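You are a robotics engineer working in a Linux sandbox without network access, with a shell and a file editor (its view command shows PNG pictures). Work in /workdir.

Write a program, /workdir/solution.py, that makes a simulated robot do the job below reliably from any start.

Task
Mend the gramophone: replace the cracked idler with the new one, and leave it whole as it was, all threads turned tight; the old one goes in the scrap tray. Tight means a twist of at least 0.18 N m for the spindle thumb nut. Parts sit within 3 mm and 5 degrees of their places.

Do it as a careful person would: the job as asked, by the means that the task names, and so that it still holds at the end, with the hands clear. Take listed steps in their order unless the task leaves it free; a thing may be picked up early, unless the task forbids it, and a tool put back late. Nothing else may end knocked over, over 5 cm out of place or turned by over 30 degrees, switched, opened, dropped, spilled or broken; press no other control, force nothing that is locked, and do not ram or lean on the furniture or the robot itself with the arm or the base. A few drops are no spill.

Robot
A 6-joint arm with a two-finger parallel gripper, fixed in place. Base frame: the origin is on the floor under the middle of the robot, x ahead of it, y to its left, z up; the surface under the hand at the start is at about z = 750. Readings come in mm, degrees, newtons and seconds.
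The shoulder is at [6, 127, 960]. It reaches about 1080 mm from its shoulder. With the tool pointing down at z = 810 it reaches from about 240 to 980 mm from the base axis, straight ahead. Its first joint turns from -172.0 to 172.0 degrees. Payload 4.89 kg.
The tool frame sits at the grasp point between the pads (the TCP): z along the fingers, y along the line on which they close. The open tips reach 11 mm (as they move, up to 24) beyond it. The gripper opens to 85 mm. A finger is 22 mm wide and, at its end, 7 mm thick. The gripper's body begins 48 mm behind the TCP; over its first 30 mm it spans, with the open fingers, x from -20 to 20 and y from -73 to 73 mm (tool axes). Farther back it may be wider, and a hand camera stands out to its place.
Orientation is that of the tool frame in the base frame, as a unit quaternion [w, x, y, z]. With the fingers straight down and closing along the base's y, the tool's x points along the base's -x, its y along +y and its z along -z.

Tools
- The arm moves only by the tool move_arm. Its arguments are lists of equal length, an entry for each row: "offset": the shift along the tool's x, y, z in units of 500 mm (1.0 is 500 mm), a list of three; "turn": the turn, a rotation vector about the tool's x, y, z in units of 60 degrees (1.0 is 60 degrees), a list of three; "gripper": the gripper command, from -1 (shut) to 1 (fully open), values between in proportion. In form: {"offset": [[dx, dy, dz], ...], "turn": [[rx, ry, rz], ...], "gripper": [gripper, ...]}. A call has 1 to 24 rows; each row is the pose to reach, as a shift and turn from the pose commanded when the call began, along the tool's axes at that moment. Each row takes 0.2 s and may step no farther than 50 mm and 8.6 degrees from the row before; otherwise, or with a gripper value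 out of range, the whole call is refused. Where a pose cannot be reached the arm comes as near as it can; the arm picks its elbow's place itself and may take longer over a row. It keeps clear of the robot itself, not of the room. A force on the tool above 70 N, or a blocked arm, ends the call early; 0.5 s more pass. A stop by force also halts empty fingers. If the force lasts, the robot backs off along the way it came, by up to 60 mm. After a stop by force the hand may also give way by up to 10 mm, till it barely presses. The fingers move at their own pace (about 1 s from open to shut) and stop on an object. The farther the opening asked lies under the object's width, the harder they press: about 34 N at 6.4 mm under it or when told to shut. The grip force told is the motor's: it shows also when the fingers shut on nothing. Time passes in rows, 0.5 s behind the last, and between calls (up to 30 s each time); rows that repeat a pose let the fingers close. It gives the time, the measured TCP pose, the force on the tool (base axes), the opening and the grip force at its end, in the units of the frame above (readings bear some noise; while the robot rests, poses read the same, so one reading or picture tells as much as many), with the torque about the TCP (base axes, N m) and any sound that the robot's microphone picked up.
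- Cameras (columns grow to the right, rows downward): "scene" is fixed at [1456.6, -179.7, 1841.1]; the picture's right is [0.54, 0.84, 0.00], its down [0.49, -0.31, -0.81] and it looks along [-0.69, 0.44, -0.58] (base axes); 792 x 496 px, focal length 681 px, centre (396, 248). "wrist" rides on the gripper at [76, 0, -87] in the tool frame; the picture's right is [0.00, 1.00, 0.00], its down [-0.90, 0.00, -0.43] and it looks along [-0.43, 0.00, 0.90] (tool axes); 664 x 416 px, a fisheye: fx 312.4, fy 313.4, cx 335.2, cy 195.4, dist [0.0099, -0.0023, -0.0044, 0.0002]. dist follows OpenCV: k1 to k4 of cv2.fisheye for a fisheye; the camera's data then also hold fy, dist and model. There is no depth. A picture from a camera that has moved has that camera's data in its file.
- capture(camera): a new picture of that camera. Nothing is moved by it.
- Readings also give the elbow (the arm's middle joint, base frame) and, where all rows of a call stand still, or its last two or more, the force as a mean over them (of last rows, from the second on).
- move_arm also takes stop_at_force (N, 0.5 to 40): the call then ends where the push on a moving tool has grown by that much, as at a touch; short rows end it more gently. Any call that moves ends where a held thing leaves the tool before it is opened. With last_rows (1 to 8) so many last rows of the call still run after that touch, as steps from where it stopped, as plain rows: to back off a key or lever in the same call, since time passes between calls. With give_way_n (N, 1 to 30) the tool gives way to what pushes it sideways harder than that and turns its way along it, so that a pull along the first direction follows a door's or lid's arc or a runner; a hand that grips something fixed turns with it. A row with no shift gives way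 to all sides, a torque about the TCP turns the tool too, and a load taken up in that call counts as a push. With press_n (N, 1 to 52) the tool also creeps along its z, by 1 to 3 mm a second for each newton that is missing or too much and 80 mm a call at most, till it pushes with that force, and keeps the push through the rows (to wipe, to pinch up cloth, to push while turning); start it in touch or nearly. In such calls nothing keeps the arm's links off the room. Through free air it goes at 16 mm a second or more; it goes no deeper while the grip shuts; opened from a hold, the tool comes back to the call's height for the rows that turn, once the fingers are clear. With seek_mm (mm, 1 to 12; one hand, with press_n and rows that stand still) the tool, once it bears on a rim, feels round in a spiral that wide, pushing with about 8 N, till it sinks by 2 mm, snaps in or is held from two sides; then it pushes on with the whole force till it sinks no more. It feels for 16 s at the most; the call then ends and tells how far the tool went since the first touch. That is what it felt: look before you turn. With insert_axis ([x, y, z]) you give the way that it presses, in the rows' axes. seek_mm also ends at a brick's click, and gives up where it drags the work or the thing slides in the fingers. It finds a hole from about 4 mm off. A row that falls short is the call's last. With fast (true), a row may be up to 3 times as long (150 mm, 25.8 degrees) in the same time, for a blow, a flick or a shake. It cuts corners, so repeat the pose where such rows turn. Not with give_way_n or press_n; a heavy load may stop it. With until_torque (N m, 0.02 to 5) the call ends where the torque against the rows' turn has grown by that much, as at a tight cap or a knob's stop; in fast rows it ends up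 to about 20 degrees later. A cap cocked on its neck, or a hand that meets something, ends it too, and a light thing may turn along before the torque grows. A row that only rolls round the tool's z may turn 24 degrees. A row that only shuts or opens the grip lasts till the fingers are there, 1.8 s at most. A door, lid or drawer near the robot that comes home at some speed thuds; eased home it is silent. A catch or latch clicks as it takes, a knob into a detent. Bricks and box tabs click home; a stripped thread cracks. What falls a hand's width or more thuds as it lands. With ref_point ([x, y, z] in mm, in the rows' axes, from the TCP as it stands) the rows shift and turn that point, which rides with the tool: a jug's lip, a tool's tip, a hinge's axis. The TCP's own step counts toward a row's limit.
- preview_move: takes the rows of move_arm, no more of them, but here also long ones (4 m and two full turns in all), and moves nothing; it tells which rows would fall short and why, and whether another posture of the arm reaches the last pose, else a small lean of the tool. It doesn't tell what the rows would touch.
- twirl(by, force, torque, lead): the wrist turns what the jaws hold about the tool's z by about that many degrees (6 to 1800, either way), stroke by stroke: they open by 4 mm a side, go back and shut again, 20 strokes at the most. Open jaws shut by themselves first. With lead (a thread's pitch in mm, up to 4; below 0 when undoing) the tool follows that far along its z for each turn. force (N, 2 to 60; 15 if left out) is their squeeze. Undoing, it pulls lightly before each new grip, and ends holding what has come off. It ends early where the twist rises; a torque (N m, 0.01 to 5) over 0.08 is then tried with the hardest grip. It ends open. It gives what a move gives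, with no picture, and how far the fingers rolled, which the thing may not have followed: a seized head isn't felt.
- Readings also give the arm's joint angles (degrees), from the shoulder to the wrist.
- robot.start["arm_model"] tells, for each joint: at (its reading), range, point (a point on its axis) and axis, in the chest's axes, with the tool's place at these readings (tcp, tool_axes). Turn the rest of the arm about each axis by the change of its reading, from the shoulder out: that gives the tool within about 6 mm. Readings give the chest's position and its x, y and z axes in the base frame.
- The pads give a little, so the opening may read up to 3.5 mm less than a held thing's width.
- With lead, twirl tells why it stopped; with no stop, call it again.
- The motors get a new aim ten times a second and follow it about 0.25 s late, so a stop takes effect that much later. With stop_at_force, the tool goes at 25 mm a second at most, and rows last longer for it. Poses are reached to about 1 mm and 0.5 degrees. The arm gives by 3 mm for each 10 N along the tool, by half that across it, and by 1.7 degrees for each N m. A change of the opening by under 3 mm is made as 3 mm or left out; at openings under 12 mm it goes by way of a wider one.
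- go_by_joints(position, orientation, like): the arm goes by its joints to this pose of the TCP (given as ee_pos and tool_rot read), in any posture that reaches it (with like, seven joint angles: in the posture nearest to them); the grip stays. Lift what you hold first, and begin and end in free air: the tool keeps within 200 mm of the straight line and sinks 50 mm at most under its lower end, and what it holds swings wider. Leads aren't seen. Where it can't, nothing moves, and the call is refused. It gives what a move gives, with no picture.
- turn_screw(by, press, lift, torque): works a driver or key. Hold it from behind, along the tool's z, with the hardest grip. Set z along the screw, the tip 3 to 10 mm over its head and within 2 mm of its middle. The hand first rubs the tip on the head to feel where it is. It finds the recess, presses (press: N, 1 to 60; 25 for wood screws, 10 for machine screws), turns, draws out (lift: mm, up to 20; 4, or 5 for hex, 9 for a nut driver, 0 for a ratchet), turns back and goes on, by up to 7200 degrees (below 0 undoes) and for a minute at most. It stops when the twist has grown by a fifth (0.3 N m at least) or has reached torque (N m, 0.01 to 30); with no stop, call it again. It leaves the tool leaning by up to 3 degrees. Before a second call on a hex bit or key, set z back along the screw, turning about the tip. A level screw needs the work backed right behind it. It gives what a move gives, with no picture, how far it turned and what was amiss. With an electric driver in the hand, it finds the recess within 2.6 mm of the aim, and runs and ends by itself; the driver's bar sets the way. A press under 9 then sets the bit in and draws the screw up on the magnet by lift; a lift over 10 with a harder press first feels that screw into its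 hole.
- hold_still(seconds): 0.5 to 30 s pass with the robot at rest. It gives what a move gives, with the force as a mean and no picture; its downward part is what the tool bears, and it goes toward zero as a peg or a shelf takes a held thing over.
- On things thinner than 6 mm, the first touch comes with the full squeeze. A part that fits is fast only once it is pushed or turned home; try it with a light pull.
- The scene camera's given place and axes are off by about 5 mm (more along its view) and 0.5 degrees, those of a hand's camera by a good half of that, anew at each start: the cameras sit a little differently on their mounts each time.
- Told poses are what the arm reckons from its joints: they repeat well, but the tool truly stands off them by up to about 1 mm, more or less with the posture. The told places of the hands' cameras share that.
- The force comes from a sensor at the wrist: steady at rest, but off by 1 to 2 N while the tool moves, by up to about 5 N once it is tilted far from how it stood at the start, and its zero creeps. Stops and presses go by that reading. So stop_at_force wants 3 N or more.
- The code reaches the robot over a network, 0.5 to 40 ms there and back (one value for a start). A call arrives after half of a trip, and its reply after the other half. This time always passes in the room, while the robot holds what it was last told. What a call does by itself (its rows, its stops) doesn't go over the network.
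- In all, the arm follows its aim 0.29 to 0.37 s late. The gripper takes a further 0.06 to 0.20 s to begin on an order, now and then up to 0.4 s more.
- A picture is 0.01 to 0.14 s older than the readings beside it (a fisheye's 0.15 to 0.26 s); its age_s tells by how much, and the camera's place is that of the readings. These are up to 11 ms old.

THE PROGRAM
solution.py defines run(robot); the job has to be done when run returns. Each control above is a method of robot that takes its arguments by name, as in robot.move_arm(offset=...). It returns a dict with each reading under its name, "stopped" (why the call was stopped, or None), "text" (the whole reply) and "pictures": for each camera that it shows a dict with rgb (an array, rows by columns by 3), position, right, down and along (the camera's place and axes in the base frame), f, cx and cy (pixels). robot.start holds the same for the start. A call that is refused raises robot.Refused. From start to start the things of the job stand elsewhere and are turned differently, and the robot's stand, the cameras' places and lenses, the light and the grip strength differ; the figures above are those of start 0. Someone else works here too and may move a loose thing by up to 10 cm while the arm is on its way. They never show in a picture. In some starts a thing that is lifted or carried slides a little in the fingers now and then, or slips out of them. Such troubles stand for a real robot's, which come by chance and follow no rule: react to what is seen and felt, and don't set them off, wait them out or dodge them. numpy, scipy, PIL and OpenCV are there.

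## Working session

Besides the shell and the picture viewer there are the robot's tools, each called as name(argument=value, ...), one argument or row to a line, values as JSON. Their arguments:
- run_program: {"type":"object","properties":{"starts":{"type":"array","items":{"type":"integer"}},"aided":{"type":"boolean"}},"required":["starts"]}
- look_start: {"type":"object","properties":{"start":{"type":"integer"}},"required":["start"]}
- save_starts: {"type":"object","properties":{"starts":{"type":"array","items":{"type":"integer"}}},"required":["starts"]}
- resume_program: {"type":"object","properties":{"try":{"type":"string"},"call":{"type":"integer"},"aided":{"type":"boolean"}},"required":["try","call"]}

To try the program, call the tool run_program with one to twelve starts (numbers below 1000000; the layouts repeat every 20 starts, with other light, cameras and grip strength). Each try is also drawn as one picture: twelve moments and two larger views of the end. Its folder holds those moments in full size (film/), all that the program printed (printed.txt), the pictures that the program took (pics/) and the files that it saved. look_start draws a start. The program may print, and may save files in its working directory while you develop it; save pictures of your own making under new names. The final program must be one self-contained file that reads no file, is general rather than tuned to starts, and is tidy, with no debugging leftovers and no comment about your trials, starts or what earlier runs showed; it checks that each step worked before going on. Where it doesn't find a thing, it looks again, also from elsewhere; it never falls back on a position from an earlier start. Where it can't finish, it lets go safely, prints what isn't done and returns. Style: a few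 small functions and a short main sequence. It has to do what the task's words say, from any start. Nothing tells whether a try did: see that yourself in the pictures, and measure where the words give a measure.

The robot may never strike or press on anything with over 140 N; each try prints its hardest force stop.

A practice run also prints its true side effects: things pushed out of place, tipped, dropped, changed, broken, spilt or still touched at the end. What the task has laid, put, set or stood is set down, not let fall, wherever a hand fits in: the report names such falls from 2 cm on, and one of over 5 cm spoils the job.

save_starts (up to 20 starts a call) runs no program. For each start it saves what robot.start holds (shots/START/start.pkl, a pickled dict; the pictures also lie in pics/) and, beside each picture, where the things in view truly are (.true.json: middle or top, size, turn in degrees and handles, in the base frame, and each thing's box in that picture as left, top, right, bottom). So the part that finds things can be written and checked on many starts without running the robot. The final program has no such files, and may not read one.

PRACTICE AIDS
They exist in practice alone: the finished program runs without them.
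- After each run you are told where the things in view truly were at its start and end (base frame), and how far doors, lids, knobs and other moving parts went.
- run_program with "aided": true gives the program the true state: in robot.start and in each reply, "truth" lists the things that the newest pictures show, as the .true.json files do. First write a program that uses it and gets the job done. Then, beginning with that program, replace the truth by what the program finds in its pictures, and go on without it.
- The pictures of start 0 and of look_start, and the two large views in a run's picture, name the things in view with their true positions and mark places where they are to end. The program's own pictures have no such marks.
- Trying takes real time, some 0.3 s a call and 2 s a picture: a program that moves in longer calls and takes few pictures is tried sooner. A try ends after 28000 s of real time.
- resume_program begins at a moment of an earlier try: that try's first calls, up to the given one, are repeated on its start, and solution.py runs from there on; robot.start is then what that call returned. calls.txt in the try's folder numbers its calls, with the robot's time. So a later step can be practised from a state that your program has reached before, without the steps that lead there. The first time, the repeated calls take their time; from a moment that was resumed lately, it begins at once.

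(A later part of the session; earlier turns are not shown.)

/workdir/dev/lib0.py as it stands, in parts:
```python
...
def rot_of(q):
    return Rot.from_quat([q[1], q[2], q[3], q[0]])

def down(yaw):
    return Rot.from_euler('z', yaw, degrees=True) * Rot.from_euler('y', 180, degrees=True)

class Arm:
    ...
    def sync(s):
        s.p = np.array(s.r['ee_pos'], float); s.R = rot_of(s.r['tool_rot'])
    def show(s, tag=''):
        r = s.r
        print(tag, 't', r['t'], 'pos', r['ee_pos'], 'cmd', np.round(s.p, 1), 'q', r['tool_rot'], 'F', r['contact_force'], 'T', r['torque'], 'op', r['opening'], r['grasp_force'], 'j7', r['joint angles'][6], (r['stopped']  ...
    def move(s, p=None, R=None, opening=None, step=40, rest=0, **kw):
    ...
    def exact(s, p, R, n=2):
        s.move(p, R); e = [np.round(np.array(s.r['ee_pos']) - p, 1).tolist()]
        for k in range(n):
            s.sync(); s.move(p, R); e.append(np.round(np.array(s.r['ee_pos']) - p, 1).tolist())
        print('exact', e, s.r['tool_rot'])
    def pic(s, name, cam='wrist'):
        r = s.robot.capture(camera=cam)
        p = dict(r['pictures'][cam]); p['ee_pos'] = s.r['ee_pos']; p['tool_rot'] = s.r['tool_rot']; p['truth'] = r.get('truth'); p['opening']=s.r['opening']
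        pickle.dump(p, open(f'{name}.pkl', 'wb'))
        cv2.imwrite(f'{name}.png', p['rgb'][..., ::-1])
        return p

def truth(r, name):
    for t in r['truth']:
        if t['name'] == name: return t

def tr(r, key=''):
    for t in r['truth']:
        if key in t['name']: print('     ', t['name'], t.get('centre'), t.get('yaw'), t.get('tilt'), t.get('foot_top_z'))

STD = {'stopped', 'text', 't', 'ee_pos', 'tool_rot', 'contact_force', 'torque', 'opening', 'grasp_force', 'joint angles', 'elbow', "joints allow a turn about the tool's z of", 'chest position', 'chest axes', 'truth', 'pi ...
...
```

View /workdir/v/m.png

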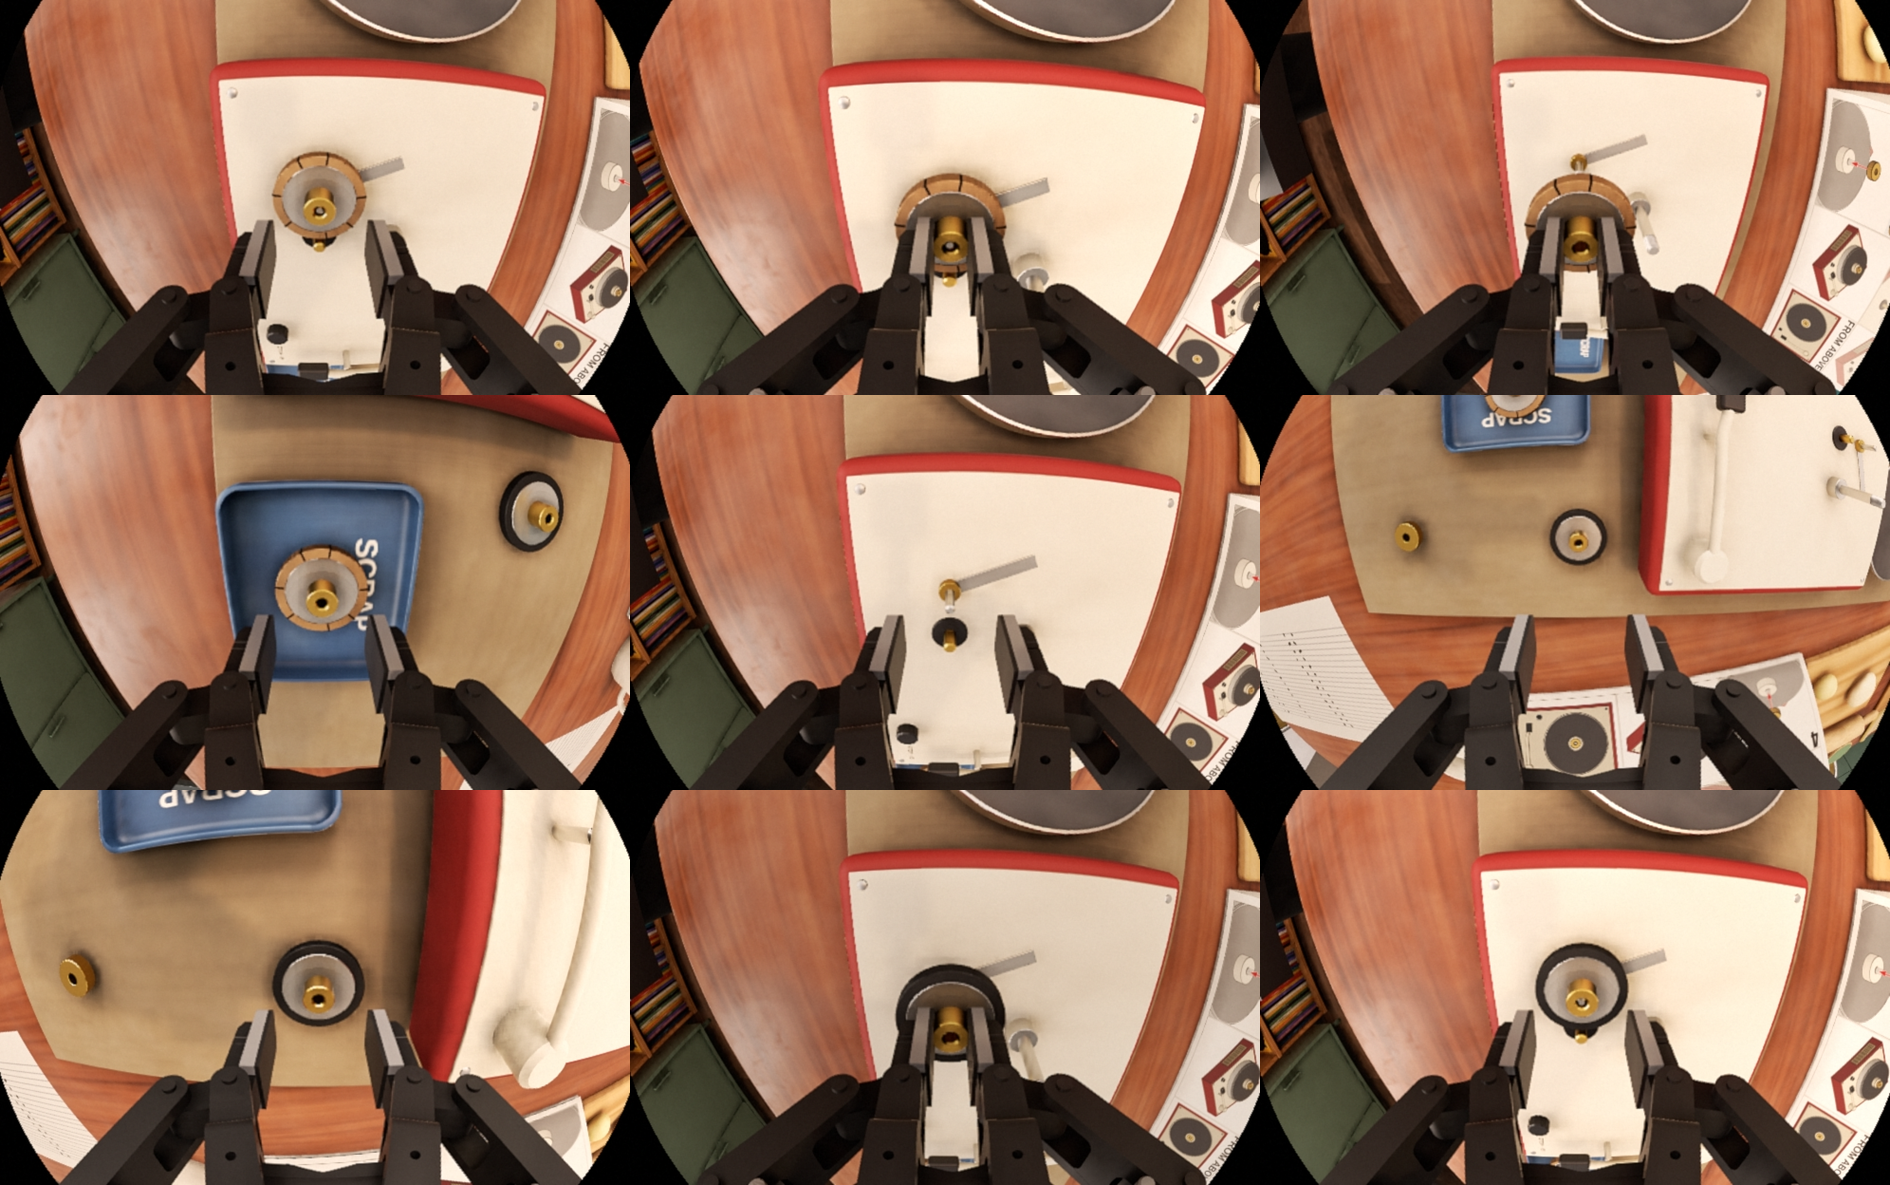

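```bash
cd /workdir; cat > dev/e5.py <<'E'
def run(robot):
    a = Arm(robot)
    c = np.array([225., 535.]); yaw = -9; R = down(yaw)
    P = lambda c, z: np.array([c[0], c[1], z], float)
    a.move(opening=60); a.move(P(c, 930)); tr(a.pic('j0'), 'plat')
    n = np.array([610., 535.])
    a.move(P(n, 930), opening=45); a.exact(P(n, 820), R, 1); a.pic('j1'); a.move(P(n, 787), step=10); a.move(opening=0); a.show()
    a.move(P(n, 930)); a.move(P(c, 930)); a.exact(P(c, 912), R, 1); tr(a.pic('j2'), 'thumb')
    a.move(P(c, 890), step=2, stop_at_force=4); a.show(); tr(a.pic('j3'), 'thumb')
    a.r = robot.twirl(by=360, lead=1.25, force=15); a.sync(); a.show(); tr(a.pic('j4'), 'thumb')
    for k in range(4):
        a.r = robot.twirl(by=1800, lead=1.25, force=15, torque=0.25); a.sync(); a.show(); tr(a.pic(f'k{k}'), 'thumb')
        if a.r['stopped']: break
    print(a.r['text'])
E
cat dev/lib0.py dev/e5.py > solution.py
```

```text
(no output)
```

resume_program(
  try="005_start0",
  call=141,
  aided=true,
)

```text
start 0: the program ran to its end; ended at 549 s after 22 calls; force stops 0; side effects: none; picture: runs/006_start0/film.png
truly, at the start (base frame, mm): gramophone middle [255.0, 530.0, 819.0], turned -9.0 degrees; new idler middle [451.0, 570.0, 771.0], turned -9.0 degrees; gramophone platter middle [225.0, 535.0, 843.0], turned -9.0 degrees; spindle thumb nut middle [225.0, 535.0, 872.0], turned -9.0 degrees; scrap top [480.0, 433.0, 765.0], turned -9.0 degrees; scrap tray middle [480.0, 433.0, 770.0], turned -9.0 degrees; repair board middle [317.0, 540.0, 755.0], turned -9.0 degrees
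truly, at the end (base frame, mm): gramophone middle [255.0, 530.0, 819.0], turned -9.0 degrees; gramophone platter middle [225.0, 535.0, 843.0], turned -9.0 degrees; spindle thumb nut middle [225.0, 535.0, 872.0], turned -28.0 degrees; cracked idler middle [480.0, 435.0, 775.0], turned -9.0 degrees; scrap top [480.0, 433.0, 765.0], turned -9.0 degrees; repair board middle [317.0, 540.0, 755.0], turned -9.0 degrees; scrap tray middle [480.0, 433.0, 770.0], turned -9.0 degrees; masa ball middle [101.0, 851.0, 783.0]; gramophone leaflet middle [375.0, 868.0, 883.0], turned -3.0 degrees; masa ball middle [111.0, 941.0, 783.0]
truly, parts that move: nutcracker lever turns from -95 (shut) to 0 (open) degrees: -95 at the start, -95 to -95 on the way, -95 at the end; cherry stoner plunger slides from 0 (shut) to 34 (open) mm: -0 at the start, -0 to -0 on the way, -0 at the end
      gramophone platter [226.0, 535.0, 843.0] -9.0 0 [822.0, 865.0]
exact [[0.5, -0.1, 0.9], [0.4, -0.2, 0.8]] [-0.001, 0.078, 0.997, 0.0]
 t 372.8 pos [609.9, 534.6, 787.1] cmd [610. 535. 787.] q [0.004, 0.078, 0.997, 0.002] F [0.9, 1.1, -0.2] T [-0.16, 0.12, 0.01] op 25.9 33.5 j7 43.2  {'mean force': [0.81, 0.73, -0.15]}
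exact [[-1.0, 0.4, -1.7], [0.0, -0.3, 0.3]] [-0.003, 0.078, 0.997, -0.001]
      spindle thumb nut [225.0, 535.0, 893.0] -9.0 1 [886.0, 900.0]
 t 381.1 pos [225.4, 534.7, 898.8] cmd [225.4 534.7 898.8] q [-0.003, 0.078, 0.997, -0.001] F [0.7, 0.3, -0.3] T [-0.09, 0.09, 0.0] op 25.9 33.8 j7 67.9 stopped in row 9: the force on the tool changed by as much as was asked; the commanded pose now lies on the row's line, as far along as the tool got {}
      spindle thumb nut [225.0, 535.0, 879.0] -9.0 0 [872.0, 886.0]
 t 410.2 pos [225.1, 534.7, 898.3] cmd [225.1 534.7 898.3] q [-0.001, 0.077, 0.997, 0.002] F [0.9, 0.7, -1.1] T [-0.09, 0.11, 0.0] op 39.2 0.2 j7 67.7  {'mean force': [0.58, 0.52, -1.07], 'fingers rolled': 360.0, 'strokes': 3}
      spindle thumb nut [225.0, 535.0, 878.0] -9.0 0 [871.0, 885.0]
 t 475.4 pos [224.5, 535.3, 896.5] cmd [224.5 535.3 896.5] q [0.007, 0.698, 0.716, 0.002] F [0.4, -0.1, -0.7] T [0.02, 0.04, 0.0] op 39.2 0.1 j7 147.9  {'mean force': [0.48, 0.05, -0.7], 'fingers rolled': 980.0, 'strokes': 6}
      spindle thumb nut [225.0, 535.0, 875.0] 92.0 0 [868.0, 882.0]
 t 549.0 pos [224.9, 534.8, 895.2] cmd [224.9 534.8 895.2] q [0.003, -0.148, 0.989, -0.005] F [0.5, 0.5, -0.8] T [-0.08, 0.05, 0.01] op 39.2 0.1 j7 42.3 the twist at the wrist rose to the torque asked for {'mean force': [0.1, 0.73, -0.52], 'fingers rolled': 823.0, 'strokes': 7}
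      spindle thumb nut [225.0, 535.0, 872.0] -28.0 0 [865.0, 879.0]
t: 549.0
ee_pos: [224.9, 534.8, 895.2]
tool_rot: [0.003, -0.148, 0.989, -0.005]
contact_force: [0.5, 0.5, -0.8]
mean force: [0.1, 0.73, -0.52]
torque: [-0.08, 0.05, 0.01]
opening: 39.2
grasp_force: 0.1
joint angles: [59.3, 17.3, 0.0, 108.3, 125.4, 90.6, 42.3]
elbow: [118.0, 112.0, 1366.0]
chest position: [-0.1, -0.1, 960.0]
chest axes: [[1.0, 0.0, 0.0], [0.0, 1.0, 0.0], [0.0, 0.0, 1.0]]
fingers rolled: 823.0
strokes: 7
stopped: the twist at the wrist rose to the torque asked for
```

```bash
cd /workdir; d=$(ls -d runs/* | tail -1); echo $d; cat $d/printed.txt | cut -c1-360; tail -12 $d/calls.txt
```

```text
runs/006_start0
      gramophone platter [226.0, 535.0, 843.0] -9.0 0 [822.0, 865.0]
exact [[0.5, -0.1, 0.9], [0.4, -0.2, 0.8]] [-0.001, 0.078, 0.997, 0.0]
 t 372.8 pos [609.9, 534.6, 787.1] cmd [610. 535. 787.] q [0.004, 0.078, 0.997, 0.002] F [0.9, 1.1, -0.2] T [-0.16, 0.12, 0.01] op 25.9 33.5 j7 43.2  {'mean force': [0.81, 0.73, -0.15]}
exact [[-1.0, 0.4, -1.7], [0.0, -0.3, 0.3]] [-0.003, 0.078, 0.997, -0.001]
      spindle thumb nut [225.0, 535.0, 893.0] -9.0 1 [886.0, 900.0]
 t 381.1 pos [225.4, 534.7, 898.8] cmd [225.4 534.7 898.8] q [-0.003, 0.078, 0.997, -0.001] F [0.7, 0.3, -0.3] T [-0.09, 0.09, 0.0] op 25.9 33.8 j7 67.9 stopped in row 9: the force on the tool changed by as much as was asked; the commanded pose now lies on the row's line, as far along as the tool got {}
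      spindle thumb nut [225.0, 535.0, 879.0] -9.0 0 [872.0, 886.0]
 t 410.2 pos [225.1, 534.7, 898.3] cmd [225.1 534.7 898.3] q [-0.001, 0.077, 0.997, 0.002] F [0.9, 0.7, -1.1] T [-0.09, 0.11, 0.0] op 39.2 0.2 j7 67.7  {'mean force': [0.58, 0.52, -1.07], 'fingers rolled': 360.0, 'strokes': 3}
      spindle thumb nut [225.0, 535.0, 878.0] -9.0 0 [871.0, 885.0]
 t 475.4 pos [224.5, 535.3, 896.5] cmd [224.5 535.3 896.5] q [0.007, 0.698, 0.716, 0.002] F [0.4, -0.1, -0.7] T [0.02, 0.04, 0.0] op 39.2 0.1 j7 147.9  {'mean force': [0.48, 0.05, -0.7], 'fingers rolled': 980.0, 'strokes': 6}
      spindle thumb nut [225.0, 535.0, 875.0] 92.0 0 [868.0, 882.0]
 t 549.0 pos [224.9, 534.8, 895.2] cmd [224.9 534.8 895.2] q [0.003, -0.148, 0.989, -0.005] F [0.5, 0.5, -0.8] T [-0.08, 0.05, 0.01] op 39.2 0.1 j7 42.3 the twist at the wrist rose to the torque asked for {'mean force': [0.1, 0.73, -0.52], 'fingers rolled': 823.0, 'strokes': 7}
      spindle thumb nut [225.0, 535.0, 872.0] -28.0 0 [865.0, 879.0]
t: 549.0
ee_pos: [224.9, 534.8, 895.2]
tool_rot: [0.003, -0.148, 0.989, -0.005]
contact_force: [0.5, 0.5, -0.8]
mean force: [0.1, 0.73, -0.52]
torque: [-0.08, 0.05, 0.01]
opening: 39.2
grasp_force: 0.1
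joint angles: [59.3, 17.3, 0.0, 108.3, 125.4, 90.6, 42.3]
elbow: [118.0, 112.0, 1366.0]
chest position: [-0.1, -0.1, 960.0]
chest axes: [[1.0, 0.0, 0.0], [0.0, 1.0, 0.0], [0.0, 0.0, 1.0]]
fingers rolled: 823.0
strokes: 7
stopped: the twist at the wrist rose to the torque asked for
152 377.0 s move_arm
153 377.9 s move_arm
154 378.8 s move_arm
155 378.8 s capture
156 381.1 s move_arm
157 381.1 s capture
158 410.2 s twirl
159 410.2 s capture
160 475.4 s twirl
161 475.5 s capture
162 549.0 s twirl
163 549.0 s capture
```

```bash
cd /workdir; cat > dev/e6.py <<'E'
def run(robot):
    a = Arm(robot)
    c = np.array([225., 535.]); yaw = 60
    P = lambda c, z: np.array([c[0], c[1], z], float)
    a.exact(P(c, 891), down(yaw), 1); a.show()
    a.move(opening=0); a.show()
    for k in range(40):
        a.move(R=down(yaw - 2 * (k + 1)), rest=2)
        t = truth(a.r, 'spindle thumb nut')
        print(2 * (k + 1), round(rot_of(a.r['tool_rot']).as_euler('zyx', degrees=True)[0], 1), a.r['torque'], a.r['contact_force'], t['yaw'], t['centre'], {k: v for k, v in a.r.items() if k not in STD and k != 'mean force'})
    a.move(opening=45); a.show()
E
cat dev/lib0.py dev/e6.py > solution.py
```

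```text
(no output)
```

resume_program(
  try="006_start0",
  call=163,
  aided=true,
)

```text
start 0: the program ran to its end; ended at 608 s after 44 calls; force stops 0; side effects: none; picture: runs/007_start0/film.png
truly, at the start (base frame, mm): gramophone middle [255.0, 530.0, 819.0], turned -9.0 degrees; new idler middle [451.0, 570.0, 771.0], turned -9.0 degrees; gramophone platter middle [225.0, 535.0, 843.0], turned -9.0 degrees; spindle thumb nut middle [225.0, 535.0, 872.0], turned -9.0 degrees; scrap top [480.0, 433.0, 765.0], turned -9.0 degrees; scrap tray middle [480.0, 433.0, 770.0], turned -9.0 degrees; repair board middle [317.0, 540.0, 755.0], turned -9.0 degrees
truly, at the end (base frame, mm): gramophone middle [255.0, 530.0, 819.0], turned -9.0 degrees; gramophone platter middle [225.0, 535.0, 843.0], turned -11.0 degrees; spindle thumb nut middle [225.0, 535.0, 872.0], turned -40.0 degrees; cracked idler middle [480.0, 435.0, 775.0], turned -9.0 degrees; scrap top [480.0, 433.0, 765.0], turned -9.0 degrees; repair board middle [317.0, 540.0, 755.0], turned -9.0 degrees; scrap tray middle [480.0, 433.0, 770.0], turned -9.0 degrees; masa ball middle [101.0, 851.0, 783.0]; gramophone leaflet middle [375.0, 868.0, 883.0], turned -3.0 degrees
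1.4 [-0.16, 0.2, 0.3] [2.2, 0.2, -0.3] -36.0 [225.0, 535.0, 872.0] {}
24 143.4 [-0.08, 0.13, 0.33] [1.7, 0.7, -0.6] -36.0 [225.0, 535.0, 872.0] {}
26 145.6 [-0.28, 0.08, 0.24] [0.5, 0.5, -1.5] -36.0 [225.0, 535.0, 872.0] {}
28 147.7 [-0.04, 0.13, 0.2] [1.0, -0.9, -0.2] -36.0 [225.0, 535.0, 872.0] {}
30 149.5 [-0.06, 0.12, 0.27] [1.4, 0.8, -1.0] -37.0 [225.0, 535.0, 872.0] {}
32 151.8 [-0.04, 0.18, 0.22] [1.1, 0.2, -0.5] -37.0 [225.0, 535.0, 872.0] {}
34 153.7 [-0.12, 0.0, 0.19] [0.9, 0.5, -0.9] -37.0 [225.0, 535.0, 872.0] {}
36 155.6 [-0.07, 0.1, 0.17] [0.6, -0.1, -1.0] -37.0 [225.0, 535.0, 872.0] {}
38 157.7 [-0.05, 0.02, 0.12] [2.8, -1.2, -1.8] -37.0 [225.0, 535.0, 872.0] {}
40 159.7 [-0.11, 0.05, 0.1] [0.9, 1.0, 0.0] -37.0 [225.0, 535.0, 872.0] {}
42 162.1 [-0.07, 0.23, 0.0] [3.4, -1.5, -0.3] -37.0 [225.0, 535.0, 872.0] {}
44 164.3 [-0.15, 0.05, -0.03] [1.1, 0.3, -1.0] -37.0 [225.0, 535.0, 872.0] {}
46 166.4 [-0.05, 0.16, -0.04] [0.8, -0.4, -1.1] -37.0 [225.0, 535.0, 872.0] {}
48 168.1 [-0.12, 0.05, -0.08] [2.1, -1.2, -0.9] -37.0 [225.0, 535.0, 872.0] {}
50 169.9 [0.08, 0.23, 0.11] [1.8, -1.6, -0.5] -37.0 [225.0, 535.0, 872.0] {}
52 171.5 [-0.22, 0.18, 0.25] [1.1, 0.2, -0.6] -37.0 [225.0, 535.0, 872.0] {}
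54 173.3 [-0.04, 0.16, 0.51] [2.2, 1.1, -1.5] -37.0 [225.0, 535.0, 872.0] {}
56 175.1 [-0.19, 0.07, 0.5] [0.2, -0.6, -0.3] -37.0 [225.0, 535.0, 872.0] {}
58 177.3 [-0.18, 0.04, 0.47] [-0.4, -0.3, 0.8] -38.0 [225.0, 535.0, 872.0] {}
60 179.2 [-0.31, 0.15, 0.41] [0.5, 1.1, -1.2] -38.0 [225.0, 535.0, 872.0] {}
62 -178.5 [0.09, 0.05, 0.29] [0.0, -1.4, 0.3] -39.0 [225.0, 535.0, 872.0] {}
64 -176.7 [-0.21, 0.28, 0.44] [2.2, 1.8, -1.1] -39.0 [225.0, 535.0, 872.0] {}
66 -174.6 [-0.04, 0.07, 0.39] [1.1, 1.6, -0.9] -39.0 [225.0, 535.0, 872.0] {}
68 -172.7 [-0.29, 0.26, 0.32] [1.2, 0.6, -0.5] -39.0 [225.0, 535.0, 872.0] {}
70 -170.7 [-0.18, 0.09, 0.38] [0.9, 1.6, -0.2] -39.0 [225.0, 535.0, 872.0] {}
72 -168.6 [0.09, 0.09, 0.3] [0.6, -0.4, -0.8] -40.0 [225.0, 535.0, 872.0] {}
74 -166.6 [-0.12, 0.09, 0.27] [0.9, 1.5, -1.1] -40.0 [225.0, 535.0, 872.0] {}
76 -164.4 [-0.17, 0.09, 0.25] [0.5, 0.7, -0.8] -40.0 [225.0, 535.0, 872.0] {}
78 -162.3 [-0.23, 0.23, 0.22] [0.9, -2.7, 0.3] -40.0 [225.0, 535.0, 872.0] {}
80 -160.2 [-0.1, 0.17, 0.22] [0.6, 0.7, -1.1] -40.0 [225.0, 535.0, 872.0] {}
 t 608.1 pos [225.7, 535.5, 891.4] cmd [225. 535. 891.] q [-0.001, 0.175, 0.985, 0.001] F [0.4, 0.3, -0.4] T [-0.05, 0.06, 0.01] op 44.8 0.0 j7 79.0  {'mean force': [0.52, 0.26, -0.71]}
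```

```bash
cd /workdir; d=$(ls -d runs/* | tail -1); echo $d; cat $d/printed.txt | cut -c1-260 | head -24
```

```text
runs/007_start0
exact [[-0.2, -0.4, -0.1], [0.4, 0.4, -0.1]] [0.0, -0.499, 0.866, -0.001]
 t 551.8 pos [225.4, 535.4, 890.9] cmd [225. 535. 891.] q [0.0, -0.499, 0.866, -0.001] F [1.2, 0.0, -0.5] T [0.0, 0.16, -0.01] op 39.2 0.1 j7 -0.8  {}
 t 553.3 pos [225.3, 535.4, 890.9] cmd [225. 535. 891.] q [0.0, -0.5, 0.866, -0.001] F [1.0, 0.7, -0.7] T [-0.17, -0.07, 0.12] op 25.9 33.8 j7 -0.9  {'mean force': [0.97, -0.08, -0.45]}
2 121.2 [-0.15, -0.07, 0.49] [0.7, 0.3, -0.8] -29.0 [225.0, 535.0, 872.0] {}
4 123.1 [0.02, 0.09, 0.49] [0.8, -0.5, -0.2] -31.0 [225.0, 535.0, 872.0] {}
6 125.1 [-0.13, 0.17, 0.51] [1.2, -0.2, 0.3] -33.0 [225.0, 535.0, 872.0] {}
8 127.2 [0.0, 0.05, 0.51] [1.5, 0.6, -0.3] -34.0 [225.0, 535.0, 872.0] {}
10 129.3 [-0.04, 0.24, 0.47] [1.6, -0.3, -0.5] -34.0 [225.0, 535.0, 872.0] {}
12 131.2 [-0.19, 0.12, 0.46] [1.7, 0.7, -1.5] -35.0 [225.0, 535.0, 872.0] {}
14 133.3 [-0.1, 0.2, 0.41] [1.3, -0.1, -0.2] -35.0 [225.0, 535.0, 872.0] {}
16 135.3 [-0.08, 0.15, 0.37] [0.8, -0.4, 0.4] -35.0 [225.0, 535.0, 872.0] {}
18 137.3 [0.04, 0.2, 0.34] [1.0, -1.1, 1.3] -36.0 [225.0, 535.0, 872.0] {}
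20 139.3 [-0.18, 0.16, 0.3] [1.1, 0.2, 0.6] -36.0 [225.0, 535.0, 872.0] {}
22 141.4 [-0.16, 0.2, 0.3] [2.2, 0.2, -0.3] -36.0 [225.0, 535.0, 872.0] {}
24 143.4 [-0.08, 0.13, 0.33] [1.7, 0.7, -0.6] -36.0 [225.0, 535.0, 872.0] {}
26 145.6 [-0.28, 0.08, 0.24] [0.5, 0.5, -1.5] -36.0 [225.0, 535.0, 872.0] {}
28 147.7 [-0.04, 0.13, 0.2] [1.0, -0.9, -0.2] -36.0 [225.0, 535.0, 872.0] {}
30 149.5 [-0.06, 0.12, 0.27] [1.4, 0.8, -1.0] -37.0 [225.0, 535.0, 872.0] {}
32 151.8 [-0.04, 0.18, 0.22] [1.1, 0.2, -0.5] -37.0 [225.0, 535.0, 872.0] {}
34 153.7 [-0.12, 0.0, 0.19] [0.9, 0.5, -0.9] -37.0 [225.0, 535.0, 872.0] {}
36 155.6 [-0.07, 0.1, 0.17] [0.6, -0.1, -1.0] -37.0 [225.0, 535.0, 872.0] {}
38 157.7 [-0.05, 0.02, 0.12] [2.8, -1.2, -1.8] -37.0 [225.0, 535.0, 872.0] {}
40 159.7 [-0.11, 0.05, 0.1] [0.9, 1.0, 0.0] -37.0 [225.0, 535.0, 872.0] {}
42 162.1 [-0.07, 0.23, 0.0] [3.4, -1.5, -0.3] -37.0 [225.0, 535.0, 872.0] {}
```

```bash
cd /workdir; cat > dev/aid.py <<'E'
import numpy as np, cv2, pickle, time
from scipy.spatial.transform import Rotation as Rot

def down(yaw):
    return Rot.from_euler('yz', [180, yaw], degrees=True)

class Arm:
    def __init__(s, robot):
        s.robot = robot; s.r = robot.start; s.g = 1.0; s.n = 0; s.watch = None
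    @property
    def p(s): return np.array(s.r['ee_pos'], float)
    @property
    def R(s):
        w, x, y, z = s.r['tool_rot']; return Rot.from_quat([x, y, z, w])
    @property
    def yaw(s):
        j = s.r['joint angles']; x = -s.R.apply([1, 0, 0]); g = j[0] - j[6]
        return g + (np.degrees(np.arctan2(x[1], x[0])) - g + 180) % 360 - 180
    def call(s, offs, turns, **kw):
        s.r = s.robot.move_arm(offset=(np.array(offs) / 500).tolist(), turn=(np.array(turns) / 60).tolist(), gripper=[s.g] * len(offs), **kw)
        s.log()
    def log(s, tag=''):
        r = s.r
        extra = {k: v for k, v in r.items() if k not in STD and 'stopped' not in k and 'mean' not in k}
        t = truth(r, s.watch) if s.watch else None
        if t or extra or tag:
            print(tag, r['t'], r['ee_pos'], round(s.yaw), 'op', r['opening'], 'F', r['contact_force'], (r['stopped'] or '')[:50], extra or '', *([np.round(s.R.inv().apply(np.array(t['centre']) - s.p), 1), t['tilt']] if t else []))
    def goto(s, p, yaw=None, step=40):
        p = np.array(p, float); yaw = s.yaw if yaw is None else yaw
        while True:
            d, y0 = p - s.p, s.yaw
            n = int(max(1, np.ceil(np.linalg.norm(d) / step), np.ceil(abs(yaw - y0) / 8)))
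            fr = [(i + 1) / n for i in range(min(n, 21))]; fr += fr[-1:] * 2
            inv = s.R.inv()
            s.call([inv.apply(d * f) for f in fr], [(inv * down(y0 + f * (yaw - y0))).as_rotvec(degrees=True) for f in fr])
            if s.r['stopped']: raise Lost(s.r['stopped'])
            if n <= 21: break
        if np.linalg.norm(p - s.p) > 6: raise RuntimeError('short')
    def exact(s, p, yaw=None):
        s.goto(p, yaw)
        for k in range(2):
            if np.linalg.norm((s.p - p)[:2]) > 0.5: s.goto(p, yaw)
    def dz(s, dz, step=10, **kw):
        n = int(min(24, max(1, np.ceil(abs(dz) / step)))); v = s.R.inv().apply([0, 0, dz])
        s.call([v * (i + 1) / n for i in range(n)], [[0, 0, 0]] * n, **kw)
    def grip(s, o):
        s.g = float(np.clip(o / 42.5 - 1, -1, 1)); s.call([[0, 0, 0]], [[0, 0, 0]])
    def pic(s, name, cam='wrist'):
        s.r = s.robot.hold_still(seconds=0.5)
        r = s.robot.capture(camera=cam)
        p = dict(r['pictures'][cam]); p.update(ee_pos=s.r['ee_pos'], tool_rot=s.r['tool_rot'], truth=r.get('truth'), opening=s.r['opening'])
        s.n += 1
        pickle.dump(p, open(f'{s.n:02d}_{name}.pkl', 'wb'))
        return p
class Lost(Exception): pass
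STD = {'stopped', 'text', 't', 'ee_pos', 'tool_rot', 'contact_force', 'torque', 'opening', 'grasp_force', 'joint angles', 'elbow', "joints allow a turn about the tool's z of", 'chest position', 'chest axes', 'truth', 'pictures', 'arm_model'}
def truth(r, name):
    for t in r.get('truth') or []:
        if t['name'] == name: return t
P = lambda c, z: np.array([c[0], c[1], z], float)
NUT, PLAT, OLD, NEW = 'spindle thumb nut', 'gramophone platter', 'cracked idler', 'new idler'
GZ = {NUT: 19, PLAT: 30, OLD: 24, NEW: 24}; OPEN = {NUT: 42, PLAT: 58, OLD: 36, NEW: 36}; HALF = {NUT: 7, PLAT: 21.5, OLD: 10, NEW: 10}

def pick(a, name, guess, yaw, tag):
    a.watch = None
    a.goto(P(a.p, max(a.p[2], 940))); a.grip(OPEN[name]); a.goto(P(guess, 940), yaw)
    t = truth(a.pic(tag + '_far'), name)
    if t is None:
        a.goto(P(guess, 1050), yaw); t = truth(a.pic(tag + '_far2'), name)
    c = np.array(t['centre']); print('pick', name, c, 'moved', np.round(c[:2] - guess[:2]), 'tilt', t['tilt'])
    if t['tilt'] > 10: raise RuntimeError('tilted')
    a.goto(P(c, 940), yaw); a.exact(P(c, c[2] + GZ[name] + 32), yaw)
    c2 = np.array(truth(a.pic(tag + '_near'), name)['centre'])
    if np.linalg.norm(c2 - c) > 2: print('MOVED', c2 - c); return pick(a, name, c2, yaw, tag)
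    a.dz(c[2] + GZ[name] - a.p[2]); a.watch = name; a.grip(0); a.pic(tag + '_grip')
    return c

def carry(a, name, xy, yaw, z):
    a.dz(20, 4); 
    if a.r['stopped']: raise Lost(a.r['stopped'])
    a.goto(P(a.p, z), step=20); a.goto(P(xy, z), yaw, step=25)
    if a.r['opening'] < 8: raise Lost('empty')

def put(a, name, xy, yaw, foot, top, tag):
    """foot: where the part's foot ends; top: the height of what it goes over"""
    z = foot + HALF[name] + GZ[name]
    a.exact(P(xy, z + top - foot + 8), yaw)
    t = truth(a.pic(tag + '_held'), name)
    e = np.array(t['centre'])[:2] - a.p[:2]
    if np.linalg.norm(e) > 1.2 and top > foot: a.exact(P(np.array(xy[:2]) - e, a.p[2]), yaw)
    a.dz(z - 8 - a.p[2], 2, stop_at_force=5)
    if a.r['opening'] < 8: raise Lost('empty')
    if top > foot and truth(a.r, name)['foot_top_z'][0] > foot + 2:
        a.call([[0, 0, 0]] * 4, [[0, 0, 0]] * 4, press_n=8, seek_mm=3); print(a.r['stopped'])
    a.pic(tag + '_down')

def release(a, name, tag):
    a.grip(OPEN[name]); a.watch = None; a.dz(32); t = truth(a.pic(tag + '_left'), name); print('left', t)

def transfer(a, name, guess, yaw0, xy, yaw1, foot, top, tag, first=None):
    for k in range(3):
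        try:
            if first and k == 0: first()
            else: guess = pick(a, name, guess, yaw0, tag)
            carry(a, name, xy, yaw1, 940 if name == PLAT else 915)
            put(a, name, xy, yaw1, foot, top, tag)
            return
        except Lost as e:
            print('LOST', name, e, a.p); a.watch = None
            a.goto(P(a.p, 1000)); a.grip(85); p = a.pic(tag + '_lost'); t = truth(p, name) or truth(a.pic(tag + '_losts', 'scene'), name); print(t)
            guess = np.array(t['centre'])
    raise RuntimeError('lost thrice')

def run(robot):
    a = Arm(robot)
    pickle.dump({k: v for k, v in robot.start.items()}, open('00_start.pkl', 'wb'))
    c = np.array(truth(robot.start, NUT)['centre']); yaw = truth(robot.start, 'gramophone')['yaw']
    B = lambda x, y: c[:2] + Rot.from_euler('z', yaw, degrees=True).apply([x, y, 0])[:2]
    a.goto(P(c, 1060), 0); a.pic('over')
    a.goto(P(c, 980), yaw); a.pic('cal0')
    for k, y in enumerate((180, 90, 0)):
        a.goto(P(c, 915), yaw + y); a.pic(f'cal{k + 1}')
    a.grip(0); a.dz(-20, 2, stop_at_force=4); a.log('touch'); a.dz(10)
    def undo():
        a.grip(40)
        for k in range(6):
            a.exact(P(c, truth(a.r, NUT)['centre'][2] + 19), yaw)
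            a.r = robot.twirl(by=-1800, lead=-1.25, force=15, torque=0.6); a.watch = NUT; a.log('twirl')
            if a.r['opening'] < 30: break
        a.g = -1; a.pic('nutoff_grip')
    transfer(a, NUT, c, yaw, B(340, 70), yaw + 90, 761, 761, 'nutoff', undo); release(a, NUT, 'nutoff')
    transfer(a, PLAT, c, yaw, B(-203, 20), yaw, 761, 761, 'platoff'); release(a, PLAT, 'platoff')
    a.goto(P(a.p, 940)); a.goto(P(c, 940), yaw); o = np.array(truth(a.pic('deck'), OLD)['centre'])
    print('idler in deck frame', Rot.from_euler('z', -yaw, degrees=True).apply(o - c).round(1))
    a.goto(P(B(268, -62), 940), yaw); t = truth(a.pic('tray'), 'scrap tray')['centre']; print('tray', t, B(268, -62))
    transfer(a, OLD, o, yaw, t, yaw, 765, 765, 'old'); release(a, OLD, 'old')
    transfer(a, NEW, B(219, 69), yaw + 90, o, yaw, 822, 842, 'new'); release(a, NEW, 'new')
    transfer(a, PLAT, B(-203, 20), yaw, c, yaw, 822, 877, 'platon'); release(a, PLAT, 'platon')
    transfer(a, NUT, B(340, 70), yaw + 90, c, yaw, 872, 877, 'nuton')
    for k in range(5):
        a.r = robot.twirl(by=1800, lead=1.25, force=15, torque=0.22); a.log('twirl'); a.g = 40 / 42.5 - 1
        if a.r['stopped']: break
        a.exact(P(c, a.p[2]), yaw)
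    a.exact(P(c, 891), yaw); release(a, NUT, 'nuton'); a.goto(P(c, 1000))
E
cp dev/aid.py solution.py
```

```text
(no output)
```

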